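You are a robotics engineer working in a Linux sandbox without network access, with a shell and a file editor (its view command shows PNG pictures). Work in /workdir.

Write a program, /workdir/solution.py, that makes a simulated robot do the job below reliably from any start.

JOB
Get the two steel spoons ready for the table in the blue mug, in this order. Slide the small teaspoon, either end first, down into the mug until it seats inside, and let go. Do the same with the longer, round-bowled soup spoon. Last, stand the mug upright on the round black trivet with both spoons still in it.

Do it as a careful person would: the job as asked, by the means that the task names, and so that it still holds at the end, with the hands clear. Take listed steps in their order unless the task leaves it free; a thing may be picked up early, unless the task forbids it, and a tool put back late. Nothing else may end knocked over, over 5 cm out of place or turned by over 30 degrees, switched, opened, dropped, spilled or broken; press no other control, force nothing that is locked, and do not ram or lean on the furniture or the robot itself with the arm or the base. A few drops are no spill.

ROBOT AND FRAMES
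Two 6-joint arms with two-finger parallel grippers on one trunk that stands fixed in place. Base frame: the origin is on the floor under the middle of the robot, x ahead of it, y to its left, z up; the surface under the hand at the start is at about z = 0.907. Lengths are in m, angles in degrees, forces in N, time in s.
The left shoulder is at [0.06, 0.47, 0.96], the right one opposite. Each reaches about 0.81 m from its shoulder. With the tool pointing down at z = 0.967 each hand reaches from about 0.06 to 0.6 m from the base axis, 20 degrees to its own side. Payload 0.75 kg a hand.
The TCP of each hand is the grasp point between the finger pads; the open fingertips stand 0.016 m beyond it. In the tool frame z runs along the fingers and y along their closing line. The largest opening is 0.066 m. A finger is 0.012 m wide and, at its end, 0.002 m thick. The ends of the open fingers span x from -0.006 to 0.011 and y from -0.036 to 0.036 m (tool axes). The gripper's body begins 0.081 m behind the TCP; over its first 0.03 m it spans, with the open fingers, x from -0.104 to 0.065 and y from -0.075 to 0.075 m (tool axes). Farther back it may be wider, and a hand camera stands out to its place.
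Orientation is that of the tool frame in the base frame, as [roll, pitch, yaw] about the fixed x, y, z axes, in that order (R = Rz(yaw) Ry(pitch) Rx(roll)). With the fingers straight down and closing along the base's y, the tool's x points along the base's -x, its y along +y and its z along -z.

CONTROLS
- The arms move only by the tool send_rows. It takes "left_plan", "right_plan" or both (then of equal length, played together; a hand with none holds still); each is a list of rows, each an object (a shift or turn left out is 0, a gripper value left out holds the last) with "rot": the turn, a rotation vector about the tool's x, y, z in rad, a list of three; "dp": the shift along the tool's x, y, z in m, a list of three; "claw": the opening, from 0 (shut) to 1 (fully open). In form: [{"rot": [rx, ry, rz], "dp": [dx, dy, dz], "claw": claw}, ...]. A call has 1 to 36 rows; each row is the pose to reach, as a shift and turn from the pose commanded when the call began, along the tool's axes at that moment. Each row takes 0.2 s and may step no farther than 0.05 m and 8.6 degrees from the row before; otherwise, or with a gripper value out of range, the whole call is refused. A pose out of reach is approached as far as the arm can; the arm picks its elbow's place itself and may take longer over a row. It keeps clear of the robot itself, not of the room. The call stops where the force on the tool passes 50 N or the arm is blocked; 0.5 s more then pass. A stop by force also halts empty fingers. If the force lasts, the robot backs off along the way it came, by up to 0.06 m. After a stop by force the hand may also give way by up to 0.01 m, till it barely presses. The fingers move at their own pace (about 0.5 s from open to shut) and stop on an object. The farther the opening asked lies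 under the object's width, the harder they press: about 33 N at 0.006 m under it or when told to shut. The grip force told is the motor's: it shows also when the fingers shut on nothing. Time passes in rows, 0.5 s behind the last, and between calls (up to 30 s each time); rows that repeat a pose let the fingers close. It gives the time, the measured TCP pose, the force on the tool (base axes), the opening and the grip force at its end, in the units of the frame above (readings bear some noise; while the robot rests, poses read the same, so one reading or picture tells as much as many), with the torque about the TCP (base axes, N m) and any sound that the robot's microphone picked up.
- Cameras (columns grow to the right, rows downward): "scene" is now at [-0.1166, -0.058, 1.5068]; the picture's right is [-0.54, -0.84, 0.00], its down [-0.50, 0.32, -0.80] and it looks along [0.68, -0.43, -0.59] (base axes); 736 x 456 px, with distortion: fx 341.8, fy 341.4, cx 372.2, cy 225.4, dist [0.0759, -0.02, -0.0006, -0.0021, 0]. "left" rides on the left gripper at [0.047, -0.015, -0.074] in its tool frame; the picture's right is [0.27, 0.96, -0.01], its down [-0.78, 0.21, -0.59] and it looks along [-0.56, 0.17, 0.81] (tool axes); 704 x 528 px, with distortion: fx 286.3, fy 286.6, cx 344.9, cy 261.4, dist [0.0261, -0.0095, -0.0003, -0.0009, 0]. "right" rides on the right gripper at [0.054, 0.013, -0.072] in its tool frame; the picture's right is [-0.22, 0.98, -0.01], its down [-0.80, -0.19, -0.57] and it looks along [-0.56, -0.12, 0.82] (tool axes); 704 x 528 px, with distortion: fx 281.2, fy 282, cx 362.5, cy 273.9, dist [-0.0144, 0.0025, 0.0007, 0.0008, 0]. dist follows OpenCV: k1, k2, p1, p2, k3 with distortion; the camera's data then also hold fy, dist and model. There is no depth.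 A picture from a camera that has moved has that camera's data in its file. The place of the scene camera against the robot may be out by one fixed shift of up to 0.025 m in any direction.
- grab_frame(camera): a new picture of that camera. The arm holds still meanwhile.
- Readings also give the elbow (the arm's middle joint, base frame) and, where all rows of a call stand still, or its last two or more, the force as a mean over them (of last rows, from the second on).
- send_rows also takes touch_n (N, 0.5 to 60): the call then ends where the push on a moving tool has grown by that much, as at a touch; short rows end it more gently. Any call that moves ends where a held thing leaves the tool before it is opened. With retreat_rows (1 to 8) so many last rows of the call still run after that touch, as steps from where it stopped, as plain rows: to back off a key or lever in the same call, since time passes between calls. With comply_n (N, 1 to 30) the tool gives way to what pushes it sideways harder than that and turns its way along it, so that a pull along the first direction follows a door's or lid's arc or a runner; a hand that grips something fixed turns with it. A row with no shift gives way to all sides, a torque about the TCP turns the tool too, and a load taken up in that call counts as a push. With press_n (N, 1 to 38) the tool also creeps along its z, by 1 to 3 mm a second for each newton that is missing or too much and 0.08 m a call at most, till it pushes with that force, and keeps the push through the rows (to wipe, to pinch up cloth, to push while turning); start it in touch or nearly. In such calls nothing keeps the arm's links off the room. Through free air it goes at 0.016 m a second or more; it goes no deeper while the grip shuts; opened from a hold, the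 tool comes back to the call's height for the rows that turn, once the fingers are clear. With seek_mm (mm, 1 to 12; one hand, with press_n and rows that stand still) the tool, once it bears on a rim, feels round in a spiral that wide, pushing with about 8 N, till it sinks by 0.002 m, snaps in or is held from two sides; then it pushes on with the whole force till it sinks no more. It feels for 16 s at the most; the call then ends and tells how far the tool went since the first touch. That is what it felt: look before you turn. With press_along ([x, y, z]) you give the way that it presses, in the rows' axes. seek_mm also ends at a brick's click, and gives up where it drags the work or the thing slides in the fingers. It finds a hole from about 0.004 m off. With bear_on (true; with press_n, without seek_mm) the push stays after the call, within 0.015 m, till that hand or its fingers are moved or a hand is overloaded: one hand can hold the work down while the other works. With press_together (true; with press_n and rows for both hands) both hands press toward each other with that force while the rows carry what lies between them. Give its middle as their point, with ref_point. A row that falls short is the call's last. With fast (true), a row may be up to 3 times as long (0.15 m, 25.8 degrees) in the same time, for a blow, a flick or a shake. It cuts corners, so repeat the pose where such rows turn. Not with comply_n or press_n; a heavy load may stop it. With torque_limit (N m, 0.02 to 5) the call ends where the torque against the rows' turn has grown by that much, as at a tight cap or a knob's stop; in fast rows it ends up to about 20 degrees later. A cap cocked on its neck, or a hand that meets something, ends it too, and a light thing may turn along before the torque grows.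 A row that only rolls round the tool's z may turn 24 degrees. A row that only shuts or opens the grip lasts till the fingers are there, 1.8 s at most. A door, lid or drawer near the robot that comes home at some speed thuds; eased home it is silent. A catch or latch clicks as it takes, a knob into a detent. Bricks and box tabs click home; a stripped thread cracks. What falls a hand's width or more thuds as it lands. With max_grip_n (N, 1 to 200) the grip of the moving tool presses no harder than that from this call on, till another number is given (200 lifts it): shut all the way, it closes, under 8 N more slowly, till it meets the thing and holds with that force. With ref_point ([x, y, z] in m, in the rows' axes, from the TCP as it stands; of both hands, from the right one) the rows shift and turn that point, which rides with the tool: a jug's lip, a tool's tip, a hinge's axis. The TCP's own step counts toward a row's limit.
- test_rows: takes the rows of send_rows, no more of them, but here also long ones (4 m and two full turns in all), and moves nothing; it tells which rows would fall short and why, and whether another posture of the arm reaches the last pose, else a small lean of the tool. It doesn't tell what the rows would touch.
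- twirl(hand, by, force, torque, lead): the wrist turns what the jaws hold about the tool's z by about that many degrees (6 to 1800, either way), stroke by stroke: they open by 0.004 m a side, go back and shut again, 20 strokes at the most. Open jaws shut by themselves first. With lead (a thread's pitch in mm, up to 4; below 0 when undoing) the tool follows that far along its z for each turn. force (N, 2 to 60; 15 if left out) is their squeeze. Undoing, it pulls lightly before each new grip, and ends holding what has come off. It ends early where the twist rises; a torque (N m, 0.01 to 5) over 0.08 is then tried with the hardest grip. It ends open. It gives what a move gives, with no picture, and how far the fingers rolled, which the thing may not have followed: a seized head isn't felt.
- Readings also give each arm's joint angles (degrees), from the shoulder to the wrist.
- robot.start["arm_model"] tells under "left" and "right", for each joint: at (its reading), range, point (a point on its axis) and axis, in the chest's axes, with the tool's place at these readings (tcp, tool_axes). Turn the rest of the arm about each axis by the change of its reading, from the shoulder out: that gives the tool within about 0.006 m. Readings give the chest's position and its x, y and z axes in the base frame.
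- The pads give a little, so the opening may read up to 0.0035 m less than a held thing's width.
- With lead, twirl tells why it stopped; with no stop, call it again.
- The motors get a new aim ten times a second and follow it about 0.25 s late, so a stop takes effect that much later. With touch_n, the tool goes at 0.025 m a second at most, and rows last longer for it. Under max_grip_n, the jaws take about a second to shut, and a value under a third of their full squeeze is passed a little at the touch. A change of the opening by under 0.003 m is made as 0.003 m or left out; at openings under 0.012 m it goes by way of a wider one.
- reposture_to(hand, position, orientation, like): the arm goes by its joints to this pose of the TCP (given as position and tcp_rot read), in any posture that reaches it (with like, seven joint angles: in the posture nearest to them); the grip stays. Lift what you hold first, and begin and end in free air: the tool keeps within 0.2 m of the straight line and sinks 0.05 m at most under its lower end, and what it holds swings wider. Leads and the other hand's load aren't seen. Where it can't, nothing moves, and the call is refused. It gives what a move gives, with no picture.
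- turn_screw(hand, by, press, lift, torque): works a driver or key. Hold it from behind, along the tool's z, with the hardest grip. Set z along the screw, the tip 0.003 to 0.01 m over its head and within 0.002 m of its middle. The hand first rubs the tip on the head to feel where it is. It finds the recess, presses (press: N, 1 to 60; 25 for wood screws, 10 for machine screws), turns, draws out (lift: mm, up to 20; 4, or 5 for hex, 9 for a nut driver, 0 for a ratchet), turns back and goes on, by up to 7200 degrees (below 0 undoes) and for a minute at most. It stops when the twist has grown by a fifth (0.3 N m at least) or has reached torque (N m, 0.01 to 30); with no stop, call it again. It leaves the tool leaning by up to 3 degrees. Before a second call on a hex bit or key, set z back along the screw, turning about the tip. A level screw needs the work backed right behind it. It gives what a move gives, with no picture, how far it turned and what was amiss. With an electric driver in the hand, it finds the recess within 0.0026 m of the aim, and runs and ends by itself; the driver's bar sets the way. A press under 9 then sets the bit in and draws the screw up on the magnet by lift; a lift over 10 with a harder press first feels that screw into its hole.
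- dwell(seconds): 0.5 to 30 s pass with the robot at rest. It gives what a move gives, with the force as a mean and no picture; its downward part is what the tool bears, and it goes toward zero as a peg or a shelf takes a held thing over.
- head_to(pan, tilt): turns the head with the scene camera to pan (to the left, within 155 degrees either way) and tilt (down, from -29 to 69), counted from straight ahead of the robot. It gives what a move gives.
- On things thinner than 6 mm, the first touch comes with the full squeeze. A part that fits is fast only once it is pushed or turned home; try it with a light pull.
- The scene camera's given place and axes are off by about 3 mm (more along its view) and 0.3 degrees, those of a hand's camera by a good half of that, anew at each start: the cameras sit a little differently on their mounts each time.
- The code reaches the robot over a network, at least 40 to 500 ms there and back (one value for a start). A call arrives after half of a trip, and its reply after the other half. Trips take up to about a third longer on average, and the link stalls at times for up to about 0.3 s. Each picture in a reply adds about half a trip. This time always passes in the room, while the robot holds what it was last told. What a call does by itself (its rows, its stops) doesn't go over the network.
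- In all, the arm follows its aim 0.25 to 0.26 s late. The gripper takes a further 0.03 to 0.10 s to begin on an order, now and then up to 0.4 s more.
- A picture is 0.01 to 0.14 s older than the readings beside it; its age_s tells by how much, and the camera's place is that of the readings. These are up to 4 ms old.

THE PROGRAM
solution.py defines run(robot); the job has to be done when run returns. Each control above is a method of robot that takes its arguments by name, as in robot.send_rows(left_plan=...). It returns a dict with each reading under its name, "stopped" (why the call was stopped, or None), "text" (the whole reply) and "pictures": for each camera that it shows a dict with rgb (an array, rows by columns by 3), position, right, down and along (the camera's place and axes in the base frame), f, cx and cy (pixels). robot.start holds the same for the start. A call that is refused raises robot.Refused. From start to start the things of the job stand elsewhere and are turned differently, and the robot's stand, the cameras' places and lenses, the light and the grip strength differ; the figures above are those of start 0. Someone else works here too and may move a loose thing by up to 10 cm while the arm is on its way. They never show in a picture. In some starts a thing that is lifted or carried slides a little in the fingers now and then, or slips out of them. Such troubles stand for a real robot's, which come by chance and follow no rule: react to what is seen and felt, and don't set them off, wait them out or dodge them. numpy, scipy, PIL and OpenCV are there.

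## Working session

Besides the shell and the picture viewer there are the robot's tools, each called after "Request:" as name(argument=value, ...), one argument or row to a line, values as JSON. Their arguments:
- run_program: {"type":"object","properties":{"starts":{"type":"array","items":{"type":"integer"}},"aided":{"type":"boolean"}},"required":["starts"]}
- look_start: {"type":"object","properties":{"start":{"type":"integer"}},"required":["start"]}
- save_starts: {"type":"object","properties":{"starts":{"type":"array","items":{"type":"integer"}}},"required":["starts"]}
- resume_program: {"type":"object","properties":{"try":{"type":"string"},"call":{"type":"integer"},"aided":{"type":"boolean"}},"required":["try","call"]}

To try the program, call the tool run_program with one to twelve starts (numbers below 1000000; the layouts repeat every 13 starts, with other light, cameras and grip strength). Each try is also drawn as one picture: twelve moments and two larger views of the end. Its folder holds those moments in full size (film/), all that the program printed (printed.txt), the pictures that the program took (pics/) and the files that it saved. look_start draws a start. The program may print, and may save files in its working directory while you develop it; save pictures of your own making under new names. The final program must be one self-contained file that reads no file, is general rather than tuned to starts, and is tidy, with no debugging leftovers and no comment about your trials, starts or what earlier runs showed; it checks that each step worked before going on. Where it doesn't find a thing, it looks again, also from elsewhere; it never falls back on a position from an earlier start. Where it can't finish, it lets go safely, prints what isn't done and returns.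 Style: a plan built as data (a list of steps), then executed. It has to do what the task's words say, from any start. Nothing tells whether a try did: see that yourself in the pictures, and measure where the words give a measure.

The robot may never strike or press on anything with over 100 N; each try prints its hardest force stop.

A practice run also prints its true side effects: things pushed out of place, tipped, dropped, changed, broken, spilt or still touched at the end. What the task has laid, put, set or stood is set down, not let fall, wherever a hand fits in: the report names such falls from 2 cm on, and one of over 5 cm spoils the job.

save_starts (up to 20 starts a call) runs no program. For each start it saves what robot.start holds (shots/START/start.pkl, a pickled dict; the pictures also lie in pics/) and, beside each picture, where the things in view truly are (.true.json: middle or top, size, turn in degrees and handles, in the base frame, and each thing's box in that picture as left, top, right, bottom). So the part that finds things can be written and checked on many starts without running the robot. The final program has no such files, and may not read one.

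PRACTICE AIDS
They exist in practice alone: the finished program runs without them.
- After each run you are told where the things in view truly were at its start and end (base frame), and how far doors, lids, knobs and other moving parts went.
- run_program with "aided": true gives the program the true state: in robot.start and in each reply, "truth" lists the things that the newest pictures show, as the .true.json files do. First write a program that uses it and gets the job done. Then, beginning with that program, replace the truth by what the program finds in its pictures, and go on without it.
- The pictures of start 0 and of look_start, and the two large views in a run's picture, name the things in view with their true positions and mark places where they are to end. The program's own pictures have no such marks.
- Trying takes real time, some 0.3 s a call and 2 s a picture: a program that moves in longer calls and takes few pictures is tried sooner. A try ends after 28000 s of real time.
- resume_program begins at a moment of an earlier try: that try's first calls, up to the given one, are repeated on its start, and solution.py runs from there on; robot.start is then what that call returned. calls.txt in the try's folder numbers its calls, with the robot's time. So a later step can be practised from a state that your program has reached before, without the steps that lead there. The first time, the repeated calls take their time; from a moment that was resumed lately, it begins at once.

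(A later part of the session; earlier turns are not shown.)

Request:
run_program(
  starts=[0,2,5,6,8,9,10,12],
  aided=true,
)

```text
start 0: the program ran to its end; ended at 375 s after 235 calls; force stops 0; side effects: none; picture: runs/018_start0/film.png
truly, at the start (base frame, m): teaspoon middle [0.541, -0.224, 0.913], turned 103.0 degrees; mug middle [0.378, -0.178, 0.952], turned 133.0 degrees; soup spoon middle [0.324, -0.43, 0.916], turned 81.0 degrees; trivet middle [0.574, -0.476, 0.915], turned -106.0 degrees; box grater middle [0.506, -0.735, 1.025], turned -56.0 degrees
truly, at the end (base frame, m): teaspoon middle [0.584, -0.475, 0.988], turned 137.0 degrees; mug middle [0.557, -0.464, 0.97], turned 131.0 degrees; soup spoon middle [0.584, -0.493, 1.001], turned 151.0 degrees; trivet middle [0.575, -0.476, 0.915], turned -106.0 degrees; box grater middle [0.506, -0.735, 1.025], turned -56.0 degrees
truly, parts that move: dial turns from 0 (shut) to 355 (open) degrees: 0 at the start, 0 to 0 on the way, 0 at the end; top drawer unit drawer slides from 0 (shut) to 512 (open) mm: 0 at the start, 0 to 0 on the way, 0 at the end; second drawer unit drawer slides from 0 (shut) to 512 (open) mm: 0 at the start, 0 to 0 on the way, 0 at the end
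Both spoons are in the mug, and the mug stands on the trivet.

start 2: the program ran to its end; ended at 557 s after 348 calls; force stops 0; side effects: none; picture: runs/018_start2/film.png
truly, at the start (base frame, m): teaspoon middle [0.456, 0.247, 0.918], turned -26.0 degrees; mug middle [0.543, 0.098, 0.96], turned 107.0 degrees; soup spoon middle [0.401, -0.292, 0.92], turned 122.0 degrees; trivet middle [0.584, -0.141, 0.92], turned -87.0 degrees; lid middle [0.639, 0.249, 1.005], turned -32.0 degrees
truly, at the end (base frame, m): teaspoon middle [0.603, -0.141, 0.998], turned 148.0 degrees; mug middle [0.586, -0.128, 0.978], turned 92.0 degrees; soup spoon middle [0.608, -0.136, 1.01], turned -154.0 degrees; trivet middle [0.583, -0.14, 0.92], turned -87.0 degrees
truly, parts that move: dial turns from 0 (shut) to 355 (open) degrees: 0 at the start, 0 to 0 on the way, 0 at the end; top drawer unit drawer slides from 0 (shut) to 488 (open) mm: 0 at the start, 0 to 0 on the way, 0 at the end; left crockery cupboard door turns from 0 (shut) to 108 (open) degrees: 0 at the start, 0 to 0 on the way, 0 at the end; second drawer unit drawer slides from 0 (shut) to 488 (open) mm: 0 at the start, 0 to 0 on the way, 0 at the end
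While trying to bring the mug within easy reach: something holds the hand back
While trying to seat the soup spoon in the mug: stopped in row 4 (right hand): the held thing left the tool; the commanded pose is now the measured one
Both spoons are in the mug, and the mug stands on the trivet.

start 5: the program ran to its end; ended at 519 s after 372 calls; force stops 0; side effects: none; picture: runs/018_start5/film.png
truly, at the start (base frame, m): teaspoon middle [0.658, 0.042, 0.917], turned 80.0 degrees; mug middle [0.478, -0.062, 0.956], turned 179.0 degrees; soup spoon middle [0.391, -0.286, 0.919], turned 145.0 degrees; trivet middle [0.644, -0.231, 0.918], turned 67.0 degrees; box grater middle [0.534, -0.544, 1.027], turned 32.0 degrees
truly, at the end (base frame, m): teaspoon middle [0.652, -0.246, 0.996], turned 100.0 degrees; mug middle [0.617, -0.231, 0.974], turned 170.0 degrees; soup spoon middle [0.663, -0.238, 1.008], turned 178.0 degrees; trivet middle [0.644, -0.231, 0.918], turned 67.0 degrees; box grater middle [0.534, -0.544, 1.027], turned 32.0 degrees
truly, parts that move: dial turns from 0 (shut) to 355 (open) degrees: 0 at the start, 0 to 0 on the way, 0 at the end; right crockery cupboard door turns from 0 (shut) to 108 (open) degrees: 0 at the start, 0 to 0 on the way, 0 at the end; top drawer unit drawer slides from 0 (shut) to 504 (open) mm: 0 at the start, 0 to 0 on the way, 0 at the end; second drawer unit drawer slides from 0 (shut) to 504 (open) mm: 0 at the start, 0 to 0 on the way, 0 at the end; third drawer unit drawer slides from 0 (shut) to 504 (open) mm: 0 at the start, 0 to 0 on the way, 0 at the end
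While trying to seat the soup spoon in the mug: the soup spoon is no longer where it was
Both spoons are in the mug, and the mug stands on the trivet.

start 6: the program ran to its end; ended at 422 s after 335 calls; force stops 0; side effects: none; picture: runs/018_start6/film.png
truly, at the start (base frame, m): teaspoon middle [0.558, 0.144, 0.91], turned -142.0 degrees; mug middle [0.383, 0.115, 0.948], turned 88.0 degrees; soup spoon middle [0.492, -0.194, 0.912], turned 82.0 degrees; trivet middle [0.646, -0.083, 0.912], turned 0.0 degrees
truly, at the end (base frame, m): teaspoon middle [0.649, -0.066, 0.986], turned -139.0 degrees; mug middle [0.638, -0.068, 0.965], turned 111.0 degrees; soup spoon middle [0.664, -0.069, 0.996], turned -136.0 degrees; trivet middle [0.647, -0.082, 0.912], turned 0.0 degrees; lid middle [0.6, 0.346, 0.998], turned 93.0 degrees
truly, parts that move: dial turns from 0 (shut) to 355 (open) degrees: 0 at the start, 0 to 0 on the way, 0 at the end; top drawer unit drawer slides from 0 (shut) to 486 (open) mm: 0 at the start, 0 to 0 on the way, 0 at the end; second drawer unit drawer slides from 0 (shut) to 486 (open) mm: 0 at the start, 0 to 0 on the way, 0 at the end; third drawer unit drawer slides from 0 (shut) to 486 (open) mm: 0 at the start, 0 to 0 on the way, 0 at the end
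While trying to lay the teaspoon ready to hand: stopped in row 4 (left hand): the held thing left the tool; the commanded pose is now the measured one
Both spoons are in the mug, and the mug stands on the trivet.

start 8: the program ran to its end; ended at 528 s after 405 calls; force stops 0; side effects: none; picture: runs/018_start8/film.png
truly, at the start (base frame, m): teaspoon middle [0.551, 0.129, 0.917], turned 83.0 degrees; mug middle [0.406, 0.001, 0.959], turned -112.0 degrees; soup spoon middle [0.346, -0.188, 0.919], turned 73.0 degrees; trivet middle [0.597, -0.179, 0.919], turned -79.0 degrees
truly, at the end (base frame, m): teaspoon middle [0.609, -0.161, 0.994], turned 159.0 degrees; mug middle [0.6, -0.186, 0.977], turned -79.0 degrees; soup spoon middle [0.608, -0.153, 1.007], turned -124.0 degrees; trivet middle [0.597, -0.179, 0.919], turned -79.0 degrees
truly, parts that move: dial turns from 0 (shut) to 355 (open) degrees: 0 at the start, 0 to 0 on the way, 0 at the end; right crockery cupboard door turns from 0 (shut) to 108 (open) degrees: 0 at the start, 0 to 0 on the way, 0 at the end; top drawer unit drawer slides from 0 (shut) to 504 (open) mm: 0 at the start, 0 to 0 on the way, 0 at the end; second drawer unit drawer slides from 0 (shut) to 504 (open) mm: 0 at the start, 0 to 0 on the way, 0 at the end
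While trying to lay the teaspoon ready to hand: the teaspoon is not firmly in the fingers
While trying to lay the teaspoon ready to hand: the teaspoon is not firmly in the fingers
While trying to lay the teaspoon ready to hand: the teaspoon is not firmly in the fingers
Both spoons are in the mug, and the mug stands on the trivet.

start 9: the program ran to its end; ended at 575 s after 383 calls; force stops 0; side effects: none; picture: runs/018_start9/film.png
truly, at the start (base frame, m): teaspoon middle [0.372, 0.072, 0.91], turned -4.0 degrees; mug middle [0.547, 0.081, 0.948], turned 161.0 degrees; soup spoon middle [0.341, -0.113, 0.912], turned 156.0 degrees; trivet middle [0.559, -0.159, 0.911], turned -12.0 degrees; lid middle [0.7, 0.222, 1.13], turned 55.0 degrees
truly, at the end (base frame, m): teaspoon middle [0.556, -0.148, 0.985], turned -98.0 degrees; mug middle [0.537, -0.153, 0.966], turned 159.0 degrees; soup spoon middle [0.548, -0.128, 1.002], turned -91.0 degrees; trivet middle [0.559, -0.159, 0.911], turned -12.0 degrees; kitchen roll middle [0.654, -0.433, 1.016], turned -63.0 degrees
truly, parts that move: dial turns from 0 (shut) to 355 (open) degrees: 0 at the start, 0 to 0 on the way, 0 at the end; top drawer unit drawer slides from 0 (shut) to 492 (open) mm: 0 at the start, 0 to 0 on the way, 0 at the end; right crockery cupboard door turns from 0 (shut) to 108 (open) degrees: 0 at the start, 0 to 0 on the way, 0 at the end; second drawer unit drawer slides from 0 (shut) to 492 (open) mm: 0 at the start, 0 to 0 on the way, 0 at the end
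While trying to bring the mug within easy reach: the mug is no longer where it was
While trying to bring the mug within easy reach: stopped in row 4 (left hand): the held thing left the tool; the commanded pose is now the measured one
While trying to stand the mug on the trivet: something is in the way under the hand
Both spoons are in the mug, and the mug stands on the trivet.

start 10: the program ran to its end; ended at 481 s after 272 calls; force stops 0; side effects: none; picture: runs/018_start10/film.png
truly, at the start (base frame, m): teaspoon middle [0.519, 0.135, 0.925], turned -115.0 degrees; mug middle [0.373, 0.035, 0.963], turned -165.0 degrees; soup spoon middle [0.391, -0.218, 0.927], turned -118.0 degrees; trivet middle [0.576, -0.096, 0.927], turned 86.0 degrees; lid middle [0.648, 0.313, 1.013], turned -174.0 degrees; spice jar middle [0.648, 0.313, 0.968], turned -174.0 degrees
truly, at the end (base frame, m): teaspoon middle [0.572, -0.093, 0.998], turned -169.0 degrees; mug middle [0.547, -0.11, 0.979], turned -165.0 degrees; soup spoon middle [0.555, -0.084, 1.009], turned -70.0 degrees; trivet middle [0.576, -0.096, 0.927], turned 86.0 degrees; lid middle [0.624, -0.327, 1.013], turned 28.0 degrees; juice glass middle [0.567, -0.497, 0.959], turned -117.0 degrees; spice jar middle [0.624, -0.327, 0.968], turned 28.0 degrees
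truly, parts that move: dial turns from 0 (shut) to 355 (open) degrees: 0 at the start, 0 to 0 on the way, 0 at the end; top drawer unit drawer slides from 0 (shut) to 487 (open) mm: 0 at the start, 0 to 0 on the way, 0 at the end; second drawer unit drawer slides from 0 (shut) to 487 (open) mm: 0 at the start, 0 to 0 on the way, 0 at the end; third drawer unit drawer slides from 0 (shut) to 487 (open) mm: 0 at the start, 0 to 0 on the way, 0 at the end
While trying to seat the soup spoon in the mug: stopped in row 12 (right hand): the held thing left the tool; the commanded pose is now the measured one
Both spoons are in the mug, and the mug stands on the trivet.

start 12: the program ran to its end; ended at 1031 s after 637 calls; force stops 0; side effects: none; picture: runs/018_start12/film.png
truly, at the start (base frame, m): teaspoon middle [0.638, 0.215, 0.925], turned 134.0 degrees; mug middle [0.435, 0.082, 0.969], turned 112.0 degrees; soup spoon middle [0.392, -0.161, 0.927], turned -90.0 degrees; trivet middle [0.612, -0.124, 0.928], turned -19.0 degrees; bag of flour middle [0.603, -0.383, 1.013], turned 120.0 degrees; juice glass middle [0.619, -0.518, 0.963], turned -54.0 degrees
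truly, at the end (base frame, m): teaspoon middle [0.521, 0.264, 0.925], turned 98.0 degrees; mug middle [0.435, 0.082, 0.969], turned 112.0 degrees; soup spoon middle [0.392, -0.161, 0.927], turned -90.0 degrees; trivet middle [0.612, -0.124, 0.928], turned -19.0 degrees
truly, parts that move: dial turns from 0 (shut) to 355 (open) degrees: 0 at the start, 0 to 0 on the way, 0 at the end; right crockery cupboard door turns from 0 (shut) to 108 (open) degrees: 0 at the start, 0 to 0 on the way, 0 at the end
While trying to seat the teaspoon in the mug: the teaspoon is not firmly in the fingers
While trying to seat the teaspoon in the mug: the teaspoon is not firmly in the fingers
While trying to seat the teaspoon in the mug: the teaspoon is not firmly in the fingers
While trying to lay the teaspoon ready to hand: the teaspoon is not firmly in the fingers
While trying to seat the teaspoon in the mug: the teaspoon is not firmly in the fingers
While trying to seat the teaspoon in the mug: the teaspoon is not firmly in the fingers
While trying to seat the teaspoon in the mug: the teaspoon is not firmly in the fingers
While trying to seat the teaspoon in the mug: stopped in row 4 (left hand): the held thing left the tool; the commanded pose is now the measured one
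While trying to seat the teaspoon in the mug: the teaspoon is not firmly in the fingers
Not done: seat the teaspoon in the mug; seat the soup spoon in the mug; stand the mug on the trivet
```

```bash
cd /workdir/dev; python3 ev.py 018 | grep -v "carry_spoon: .* slid" | cut -c1-140; python3 acc.py 018 | cut -c1-175
```

```text
018_start0
    99-100 settle/slide: teaspoon moved [-2. -5. 36.] yaw 104>104 tilt 0>2
    100-101 carry_spoon/travel: teaspoon moved [-133.   34.  155.] yaw 104>163 tilt 2>68
    151-152 settle/slide: soup spoon moved [-2. -7. 32.] yaw 81>81 tilt 0>1
    152-153 carry_spoon/travel: soup spoon moved [ 93. 232. 192.] yaw 81>161 tilt 1>70
    168 sink: mug slid [10.  1. -6.] 
018_start2
    85 settle: mug slid [-4.  2.  6.] 
    135-136 settle/slide: teaspoon moved [-20.  52.   0.] yaw -26>-27 tilt 0>13
    157-158 settle/slide: teaspoon moved [-5.  2. 27.] yaw -29>-29 tilt 13>14
    158-159 settle/slide: teaspoon moved [-1.  1. 14.] yaw -29>-29 tilt 14>13
    159-160 carry_spoon/travel: teaspoon moved [  79. -130.   67.] yaw -29>-104 tilt 13>46
    223 settle/slide: stopped in row 4 (right hand): the held thing left the tool; the comma
    254-255 settle/slide: soup spoon moved [ 1. -2. 23.] yaw 122>122 tilt 13>12
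    255-256 settle/slide: soup spoon moved [ 2. -1. 16.] yaw 122>122 tilt 12>14
    256-257 carry_spoon/travel: soup spoon moved [ 62. 318. 199.] yaw 122>-156 tilt 14>71
    312 settle: mug slid [ 1. -5.  8.] 
018_start5
    89-90 bring_spoon_near/pick_up: teaspoon moved [ 8. -6.  1.] yaw 83>111 tilt 18>38
    109-110 lay_down/let_go: teaspoon LEFT [12. -3. -5.] yaw 72>70 tilt 47>2
    141-142 settle/slide: teaspoon moved [ 0. -2. 32.] yaw 69>69 tilt 0>1
    142-143 carry_spoon/travel: teaspoon moved [  61. -109.   59.] yaw 69>-70 tilt 1>34
    143-144 carry_spoon/travel: teaspoon moved [ -34. -172.  135.] yaw -70>161 tilt 34>83
    185-186 settle/slide: soup spoon moved [ 15. -87.   0.] yaw 145>145 tilt 0>13
    282-283 settle/slide: soup spoon moved [ 4. -1. 26.] yaw 145>145 tilt 13>12
    283-284 settle/slide: soup spoon moved [ 0. -1. 15.] yaw 145>144 tilt 12>14
    284-285 carry_spoon/travel: soup spoon moved [ 90. 312. 201.] yaw 144>161 tilt 14>85
018_start6
    94 settle/slide: stopped in row 4 (left hand): the held thing left the tool; the comman
    188-189 settle/slide: teaspoon moved [-3.  7. 25.] yaw -80>-80 tilt 0>1
    189-190 settle/slide: teaspoon moved [ 3.  1. 15.] yaw -80>-80 tilt 1>1
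    190-191 carry_spoon/travel: teaspoon moved [ -20. -206.  175.] yaw -80>-158 tilt 1>71
    248-249 settle/slide: soup spoon moved [ 0.  0. 23.] yaw 83>83 tilt 0>2
    249-250 settle/slide: soup spoon moved [ 1.  0. 13.] yaw 83>83 tilt 2>0
    250-251 carry_spoon/travel: soup spoon moved [62. 94. 93.] yaw 83>151 tilt 0>52
    296-297 move_mug/take_mug: mug moved [-14.   2.   3.] yaw 89>103 tilt 0>4
    322-323 set_mug_down/let_go: mug LEFT [  3.   2. -13.] yaw 112>111 tilt 4>0
018_start8
    93-94 recover/step_back: teaspoon LEFT [ 8. -2. -6.] yaw 83>69 tilt 88>18
    155-156 recover/step_back: teaspoon LEFT [ 8. -2. -4.] yaw 77>67 tilt 86>18
    185-186 bring_spoon_near/pick_up: teaspoon moved [-9.  3.  1.] yaw 67>90 tilt 18>2
    249-250 settle/slide: teaspoon moved [-2. -4. 39.] yaw 65>66 tilt 5>7
    250-251 carry_spoon/travel: teaspoon moved [  89. -142.   45.] yaw 66>-70 tilt 7>40
    251-252 carry_spoon/travel: teaspoon moved [-75. -66. 102.] yaw -70>158 tilt 40>65
    308-309 settle/slide: soup spoon moved [-2. -2. 22.] yaw 73>73 tilt 2>3
    309-310 settle/slide: soup spoon moved [ 1. -1. 18.] yaw 73>73 tilt 3>2
    310-311 carry_spoon/travel: soup spoon moved [129. -22.  76.] yaw 73>149 tilt 2>34
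    311-312 carry_spoon/travel: soup spoon moved [-30. 245. 122.] yaw 149>-160 tilt 34>69
    364 settle: mug slid [-8. -2.  6.] 
    393-394 creep/slide: mug moved [-10.  -1.  -4.] yaw -82>-79 tilt 10>0
018_start9
    71-72 settle/slide: mug moved [48. 28.  0.] yaw 161>161 tilt 0>0
    93 settle/slide: stopped in row 4 (left hand): the held thing left the tool; the comman
    185-186 settle/slide: teaspoon moved [-6. -1. 38.] yaw 1>1 tilt 0>1
    186-187 carry_spoon/travel: teaspoon moved [ 5. 62. 21.] yaw 1>99 tilt 1>42
    246-247 settle/slide: soup spoon moved [ 9.  0. 34.] yaw 152>152 tilt 2>3
    247-248 carry_spoon/travel: soup spoon moved [167. -46.  67.] yaw 152>30 tilt 3>35
    248-249 carry_spoon/travel: soup spoon moved [-88. 157. 107.] yaw 30>-119 tilt 35>87
    302-303 move_mug/take_mug: mug moved [-9. -2.  1.] yaw 147>156 tilt 0>2
    306 settle: mug slid [ 7. -3. 27.] 
    326 settle: mug slid [-0. -4.  5.] 
    327 settle: mug slid [-2. -9. 10.] 
    328-329 settle/slide: mug LEFT [-19.  40.  -7.] yaw 151>158 tilt 18>0
    329 settle/slide: stopped in row 4 (right hand): the held thing left the tool; the comma
018_start10
    89-90 settle/slide: teaspoon moved [ 2.  3. 56.] yaw -113>-113 tilt 0>1
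    90-91 settle/slide: teaspoon moved [ -1.   2. -12.] yaw -113>-113 tilt 1>1
    91-92 carry_spoon/travel: teaspoon moved [-112. -104.  134.] yaw -113>179 tilt 1>75
    151-152 settle/slide: soup spoon moved [ 0.  0. 22.] yaw -114>-114 tilt 5>6
    152-153 settle/slide: soup spoon moved [ 1.  0. 18.] yaw -114>-114 tilt 6>5
    153-154 carry_spoon/travel: soup spoon moved [ 42. 153. -40.] yaw -114>-96 tilt 5>0
    154 carry_spoon/travel: stopped in row 12 (right hand): the held thing left the tool; the comm
    183-184 settle/slide: soup spoon moved [-3. -5. 37.] yaw -100>-100 tilt 3>2
    184-185 carry_spoon/travel: soup spoon moved [-56. 129. 190.] yaw -100>-66 tilt 2>74
018_start12
    411-412 settle/slide: teaspoon LEFT [  4. -16. -12.] yaw 94>94 tilt 18>23
    412-413 carry_spoon/travel: teaspoon moved [-8. -2. -6.] yaw 94>91 tilt 23>13
    413 carry_spoon/travel: stopped in row 1 (left hand): the held thing left the tool; the comman
    530-531 put_in_mug/pick_up: teaspoon moved [15.  5.  0.] yaw 92>90 tilt 18>3
    597-598 settle/slide: teaspoon moved [  2. -15.   0.] yaw 93>92 tilt 4>18
    598 settle/slide: stopped in row 4 (left hand): the held thing left the tool; the comman
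start0    mug[-4,-2,1] h-3 triv[-9,0] s[-4,-2] r[-6,-2] l[-6,-3]
      99 r tea lat4 back100/134 z15 dyaw1 tilt0>0>2 w6.8 F33 | over [-2,-3,-1] low14 bel97/132 t20 tilt69(68) w6.8 | seated [-5,-2,2] low2
      151 r sou lat2 back111/170 z15 dyaw-0 tilt0>0>1 w7.5 F33 | over [-2,-3,5] low19 bel111/170 t20 tilt69(68) w7.5 | seated [5,-2,8] low13
start2    mug[-1,-3,0] h3 triv[-4,-4] s[-1,-3] r[0,-4] l[-3,-2]
      157 l tea lat-3 back105/143 z19 dyaw-3 tilt13>13>14 w6.8 F22 | over [3,-1,-4] low11 bel92/139 t20 tilt85(82) w6.4 | seated [-5,1,-1] low2
      222 r sou lat-1 back115/181 z16 dyaw0 tilt0>1>13 w8.4 F22
      254 r sou lat-2 back113/181 z16 dyaw-2 tilt13>13>12 w8.0 F22 | over [-4,-1,2] low12 bel113/183 t10 tilt71(68) w8.0 | seated [-5,-1,2] low0
start5    mug[-3,-4,-1] h1 triv[-8,-2] s[-3,-4] r[-8,-3] l[-2,-3]
      90 l tea lat-1 back55/147 z16 dyaw10 tilt18>38>47 w9.4 F24
      141 l tea lat1 back102/147 z18 dyaw-1 tilt0>0>1 w7.1 F24 | over [2,0,0] low17 bel98/147 t10 tilt81(82) w7.1 | seated [-4,-1,3] low5
      282 r sou lat1 back115/187 z14 dyaw-2 tilt13>13>12 w8.5 F24 | over [-4,1,1] low12 bel115/185 t10 tilt83(82) w8.5 | seated [-6,1,2] low3
start6    mug[5,0,2] h-3 triv[-5,2] s[5,0] r[-6,2] l[4,3]
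      93 l tea lat4 back82/137 z22 dyaw-1 tilt0>4>5 w5.3 F33
      134 l tea lat4 back85/137 z18 dyaw-1 tilt5>5>3 w5.7 F32
      188 l tea lat6 back92/137 z19 dyaw0 tilt0>0>1 w6.3 F33 | over [-2,5,0] low12 bel87/135 t20 tilt69(68) w6.3 | seated [-6,4,2] low3
      248 r sou lat4 back120/175 z14 dyaw0 tilt0>0>2 w8.8 F32 | over [-1,1,0] low14 bel120/175 t0 tilt75(75) w8.8 | seated [-2,1,2] low3
start8    mug[4,0,2] h-3 triv[-2,4] s[4,0] r[-6,4] l[2,3]
      93 l tea lat-5 back76/134 z23 dyaw10 tilt0>88>18 w1.8 F28
      124 l tea lat-6 back77/134 z20 dyaw11 tilt18>87>18 w1.6 F28
      155 l tea lat-6 back76/134 z18 dyaw10 tilt18>86>18 w1.6 F28
      186 l tea lat-7 back82/134 z18 dyaw1 tilt18>2>3 w5.9 F28
      249 l tea lat-5 back100/134 z19 dyaw-0 tilt5>5>7 w6.8 F28 | over [-3,1,4] low17 bel101/133 t20 tilt68(68) w6.8 | seated [-3,1,4] low4
      308 r sou lat4 back108/171 z19 dyaw1 tilt0>2>3 w7.4 F28 | over [3,5,4] low16 bel108/170 t10 tilt67(68) w7.4 | seated [3,5,4] low4
start9    mug[-1,0,-2] h9 triv[2,0] s[-1,0] r[7,1] l[-3,1]
      185 r tea lat-1 back83/147 z22 dyaw-2 tilt0>0>1 w6.1 F33 | over [3,2,2] low16 bel84/146 t30 tilt71(68) w6.0 | seated [1,1,3] low3
      246 r sou lat-3 back138/187 z22 dyaw1 tilt0>2>3 w9.2 F33 | over [13,1,21] low36 bel134/185 t30 tilt90(82) w8.2 | seated [14,1,25] low27
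start10   mug[-3,-1,-1] h0 triv[-6,-3] s[-3,-1] r[-2,-2] l[-5,-1]
      89 l tea lat-3 back93/133 z21 dyaw-3 tilt0>0>1 w6.3 F21 | over [0,-3,0] low18 bel90/134 t20 tilt76(75) w6.6 | seated [0,-2,1] low4
      151 r sou lat-1 back102/169 z15 dyaw-1 tilt0>5>6 w7.3 F21
      183 r sou lat1 back103/169 z20 dyaw0 tilt0>3>2 w7.9 F21 | over [4,4,4] low20 bel109/170 t-10 tilt75(75) w7.6 | seated [4,5,4] low4
start12   mug[-8,-1,1] h8 triv[-2,-1] s[-8,-1] r[5,0] l[-9,-1]
      95 l tea lat3 back73/132 z16 dyaw0 tilt0>6>12 w5.4 F33
      149 l tea lat3 back105/132 z21 dyaw-1 tilt0>0>0 w0.0 F26
      183 l tea lat4 back56/132 z14 dyaw1 tilt0>9>11 w4.4 F33
      234 l tea lat3 back105/132 z21 dyaw-0 tilt0>0>0 w0.0 F26
      267 l tea lat5 back57/132 z14 dyaw1 tilt0>8>9 w4.4 F33
      322 l tea lat4 back106/132 z21 dyaw-0 tilt5>5>5 w0.0 F26
      356 l tea lat4 back57/132 z14 dyaw1 tilt5>7>8 w4.8 F33
      410 l tea lat4 back56/132 z14 dyaw3 tilt5>15>18 w4.4 F33
      442 l tea lat5 back104/132 z19 dyaw-0 tilt13>1>18 w0.0 F26
      477 l tea lat4 back56/132 z14 dyaw3 tilt18>17>19 w4.4 F33
      531 l tea lat16 back111/132 z20 dyaw0 tilt18>3>3 w0.0 F26
      564 l tea lat7 back105/132 z20 dyaw0 tilt3>5>5 w0.0 F25
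      597 l tea lat6 back103/132 z18 dyaw2 tilt5>4>18 w6.8 F33
      626 l tea lat12 back102/132 z19 dyaw7 tilt18>18>18 w0.0 F26
```

```bash
cd /workdir; ls; ls src dev runs | head -150; wc -l src/*.py
```

```text
build.sh
dev
old
pics
runs
shots
solution.py
src
start0
dev:
acc.py
ba.py
chk.py
chk2.py
ed.py
ev.py
exp1.py
exp2.py
exp3.py
exp4.py
exp5.py
exp6.py
exp_base.py
fit2.py
fit3.py
kin.py
learn.py
lib.py
m.png
m0.png
m1.png
m2.png
mont.py
rec.py
sk.py
t1.py
t_cal.py
t_cnt.py
t_fit.py
t_flat.py
t_gl.py
t_lean.py
t_mug.py
t_plan.py
t_st.py
t_tri.py
tr.py

runs:
002_start3
003_start4
004_start2
004_start4
004_start7
005_start19
005_start2
005_start7
005_start8
006_start2
006_start8
007_start18
007_start8
009_start1
010_start10
010_start11
010_start12
010_start13
010_start16
010_start2
010_start4
010_start5
010_start6
010_start7
010_start8
010_start9
011_start10
011_start4
011_start7
012_start0
012_start1
012_start11
012_start12
012_start2
012_start3
012_start4
012_start5
012_start6
012_start7
012_start8
012_start9
013_start8
014_start8
015_start6
016_start6
017_start8
018_start0
018_start10
018_start12
018_start2
018_start5
018_start6
018_start8
018_start9

src:
00_head.py
10_kin.py
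20_arm.py
30_view.py
40_mug.py
45_counter.py
50_flat.py
60_plan.py
70_job.py
80_act.py
90_run.py
   21 src/00_head.py
  106 src/10_kin.py
  140 src/20_arm.py
  162 src/30_view.py
  156 src/40_mug.py
   53 src/45_counter.py
  235 src/50_flat.py
  289 src/60_plan.py
  171 src/70_job.py
  235 src/80_act.py
   46 src/90_run.py
 1614 total
```

```bash
cd /workdir; cat src/00_head.py src/10_kin.py src/20_arm.py
```

```text
"""Put the teaspoon, then the soup spoon, into the blue mug and stand the mug on the trivet.

Lengths are in metres and angles in radians; places are in the base frame unless a name says otherwise.
"""
from dataclasses import dataclass, replace
from itertools import combinations

import cv2
import numpy as np
from scipy import ndimage
from scipy.optimize import least_squares, minimize
from scipy.spatial.transform import Rotation

DEG = np.pi / 180
UP = np.array([0.0, 0.0, 1.0])


class Trouble(Exception):
    """A step did not work; the message says what was seen or felt."""


# ---------------------------------------------------------------------------------------------- geometry

SIDE = {"left": 1.0, "right": -1.0}
UPPER_ARM, ELBOW_SET = np.hypot(0.06, 0.3), np.arctan2(0.06, 0.3)
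FOREARM, HAND, FINGERTIP = 0.3, 0.2, 0.016
FULL_OPENING = 0.066
JOINT_MIN = np.array([-100, -95, 24, -165, 10, -170]) * DEG
JOINT_MAX = np.array([100, 67, 160, 165, 123, 170]) * DEG


def turn(axis, angle):
    """Rotation matrices about the x, y or z axis, for one angle or an array of them."""
    angle = np.asarray(angle, float)
    k = "xyz".index(axis)
    i, j = (k + 1) % 3, (k + 2) % 3
    matrix = np.zeros(angle.shape + (3, 3))
    matrix[..., k, k] = 1
    matrix[..., i, i] = matrix[..., j, j] = np.cos(angle)
    matrix[..., j, i] = np.sin(angle)
    matrix[..., i, j] = -np.sin(angle)
    return matrix


def inverse(rot):
    return np.swapaxes(rot, -1, -2)


def rotated(rot, vector):
    return (rot @ np.asarray(vector, float)[..., None])[..., 0]


def carried(place, rot, points):
    """Where points given in a pose's own axes are, for one pose or an array of them."""
    return place[..., None, :] + points @ inverse(rot)


def length(vector):
    return np.linalg.norm(vector, axis=-1)


def unit(vector):
    return vector / np.maximum(length(vector), 1e-9)[..., None]


def heading(angle):
    """The level unit vector at this angle from the x axis."""
    return np.stack([np.cos(angle), np.sin(angle), np.zeros(np.shape(angle))], axis=-1)


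def bearing(vector):
    return np.arctan2(vector[..., 1], vector[..., 0])


def wrapped(angle):
    return (angle + np.pi) % (2 * np.pi) - np.pi


def angle_between(rot_a, rot_b):
    return np.arccos(np.clip(((rot_a * rot_b).sum(axis=(-1, -2)) - 1) / 2, -1, 1))


def at_height(point, z):
    return np.array([point[0], point[1], z])


def every_mix(*choices):
    """All combinations of the choices, as one flat array for each."""
    return [grid.ravel() for grid in np.meshgrid(*choices, indexing="ij")]


def tool_axes(azimuth, tilt, roll=0.0):
    """The tool pointing `tilt` away from straight down, toward `azimuth`, rolled about its own z."""
    return turn("z", azimuth) @ turn("y", np.pi - tilt) @ turn("z", roll)


def shoulder(hand):
    return np.array([0.06, 0.47 * SIDE[hand], 0.96])


def nearer_hand(point):
    return min(SIDE, key=lambda hand: length(shoulder(hand) - point))


def elbow(hand, joints):
    return shoulder(hand) + UPPER_ARM * (turn("z", joints[..., 0]) @ turn("y", joints[..., 1] + ELBOW_SET))[..., 2]


def forward(hand, joints):
    """TCP place and tool axes for six joint angles."""
    forearm = turn("z", joints[..., 0]) @ turn("y", joints[..., 1] + joints[..., 2])
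    rot = forearm @ turn("z", joints[..., 3]) @ turn("y", joints[..., 4]) @ turn("z", joints[..., 5])
    return elbow(hand, joints) + FOREARM * forearm[..., 2] + HAND * rot[..., 2], rot


def backward(hand, place, rot):
    """Joint angles for a pose, elbow up and wrist bent down. Out of reach, the elbow comes out straight."""
    wrist = place - HAND * rot[..., 2] - shoulder(hand)
    span = np.clip(length(wrist), 0.05, UPPER_ARM + FOREARM - 1e-6)
    lean = np.arctan2(length(wrist[..., :2]), wrist[..., 2])
    upper = lean - np.arccos((UPPER_ARM**2 + span**2 - FOREARM**2) / (2 * UPPER_ARM * span)) - ELBOW_SET
    lower = lean + np.arccos((FOREARM**2 + span**2 - UPPER_ARM**2) / (2 * FOREARM * span))
    rest = inverse(turn("z", bearing(wrist)) @ turn("y", lower)) @ rot
    return np.stack([bearing(wrist), upper, lower - upper, bearing(rest[..., 2]),
                     np.arccos(np.clip(rest[..., 2, 2], -1, 1)), np.arctan2(rest[..., 2, 1], -rest[..., 2, 0])], axis=-1)


# ---------------------------------------------------------------------------------------------- moving an arm

class Link:
    """The robot together with its newest readings."""

    def __init__(self, robot):
        self.robot = robot
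        self.readings = dict(robot.start)

    def call(self, control, **arguments):
        try:
            reply = getattr(self.robot, control)(**arguments)
        except self.robot.Refused as refusal:
            raise Trouble(f"{control} was refused: {refusal}") from refusal
        self.readings.update(reply)
        return reply


class Arm:
    """One arm, moved by true poses: the readings are corrected by the joints' offsets.

    `load` is the thing in the fingers and the grip on it, if they hold one.
    """

    def __init__(self, link, hand):
        self.link, self.hand = link, hand
        self.offsets = np.zeros(6)
        self.commanded_rot = self.read_pose()[1]
        self.load = None

    def read_pose(self):
        readings = self.link.readings
        rot = Rotation.from_euler("xyz", readings[self.hand + "_tcp_rot"], degrees=True).as_matrix()
        return np.array(readings[self.hand + "_position"], float), rot

    @property
    def joints(self):
        return backward(self.hand, *self.read_pose()) + self.offsets

    @property
    def pose(self):
        return forward(self.hand, self.joints)

    @property
    def opening(self):
        return self.link.readings[self.hand + "_grip_width"]

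    @property
    def upward_force(self):
        return self.link.readings[self.hand + "_contact_force"][2]

    def send(self, rows):
        stopped = self.link.call("send_rows", **{self.hand + "_plan": rows})["stopped"]
        self.commanded_rot = self.commanded_rot @ Rotation.from_rotvec(rows[-1].get("rot", np.zeros(3))).as_matrix()
        if stopped or angle_between(self.commanded_rot, self.read_pose()[1]) > 12 * DEG:
            self.commanded_rot = self.read_pose()[1]
        if stopped:
            if "left the tool" in stopped:
                self.load = None
            raise Trouble(stopped)

    def follow(self, path, speed=0.15):
        """Follow a dense path of joint angles, easing in and out. The arm's present sag is kept made up for."""
        places, rots = forward(self.hand, path - self.offsets)
        effort = np.maximum(length(np.diff(places, axis=0)) / (0.2 * speed),
                            angle_between(rots[:-1], rots[1:]) / min(7.5 * DEG, speed))
        effort = np.r_[0, np.cumsum(effort + 1e-9)]
        count = int(np.ceil(1.5 * effort[-1]))
        share = np.arange(1, count + 1) / count
        marks = effort[-1] * share**2 * (3 - 2 * share)
        stations = np.stack([np.interp(marks, effort, joint) for joint in path.T], axis=-1)
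        place, sag = places[0], self.commanded_rot @ rots[0].T
        places, rots = forward(self.hand, stations - self.offsets)
        for part in np.array_split(np.arange(count), int(np.ceil(count / 36))):
            axes = self.commanded_rot
            shifts = (places[part] - place) @ axes
            turns = Rotation.from_matrix(axes.T @ sag @ rots[part]).as_rotvec()
            self.send([{"dp": dp.tolist(), "rot": rv.tolist()} for dp, rv in zip(shifts, turns)])
            place = places[part[-1]]

    def slide(self, place, rot=None, speed=0.08):
        """Go to a pose along a straight line."""
        here, axes = self.pose
        swing = Rotation.from_matrix(np.eye(3) if rot is None else rot @ axes.T).as_rotvec()
        share = np.linspace(0, 1, 21)[:, None]
        rots = Rotation.from_rotvec(share * swing).as_matrix() @ axes
        self.follow(backward(self.hand, here + share * (place - here), rots), speed)

    def settle(self, place, rot, within=0.002, speed=0.08, tries=5):
        """Go to a pose and correct what the soft joints leave over."""
        for _ in range(tries):
            here, axes = self.pose
            if length(here - place) < within and angle_between(axes, rot) < within / 0.15:
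                return
            self.slide(place, rot, speed)

    def creep(self, place, rot=None, step=0.012):
        """Go along a straight line in short steps, each of which corrects the one before."""
        start, axes = self.pose
        for share in np.linspace(0, 1, int(np.ceil(length(place - start) / step)) + 1)[1:]:
            station = start + share * (place - start)
            self.slide(station, axes if rot is None else rot)
            if length(self.pose[0] - station) > 0.02 + step:
                raise Trouble("something holds the hand back")

    def sink(self, lowest, highest, step=0.003, patience=3):
        """Go down in short steps till something holds the hand up, then ease off. Tells whether anything did.

        The touch is awaited between two heights. Above them, a short halt is put down to the joints' friction.
        """
        height, idle, free_force = self.pose[0][2], 0, 7.0
        while height > lowest:
            self.slide(self.pose[0] - step * UP)
            idle += 1
            if self.pose[0][2] < height - 0.25 * step:
                height, idle, free_force = self.pose[0][2], 0, max(self.upward_force, 7.0)
            elif idle >= patience + 5 * (height > highest) or self.upward_force > free_force + 7:
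                self.slide(self.pose[0] + idle * step * UP)
                if height > highest:
                    raise Trouble("something is in the way under the hand")
                return True
        return False

    def float_up(self, step=0.002):
        """Take the last push off what the fingers rest on, so that they can shut without dragging over it."""
        rest = self.pose[0]
        for count in range(1, 12):
            self.slide(at_height(rest, self.pose[0][2] + step))
            if self.pose[0][2] > rest[2] + 0.0003:
                break
        self.slide(rest - 0.4 * count * step * UP)

    def set_jaws(self, opening):
        self.send([{"claw": float(min(opening / FULL_OPENING, 1.0))}] * 3)

    def let_go(self, opening):
        self.load = None
        self.set_jaws(opening)
```

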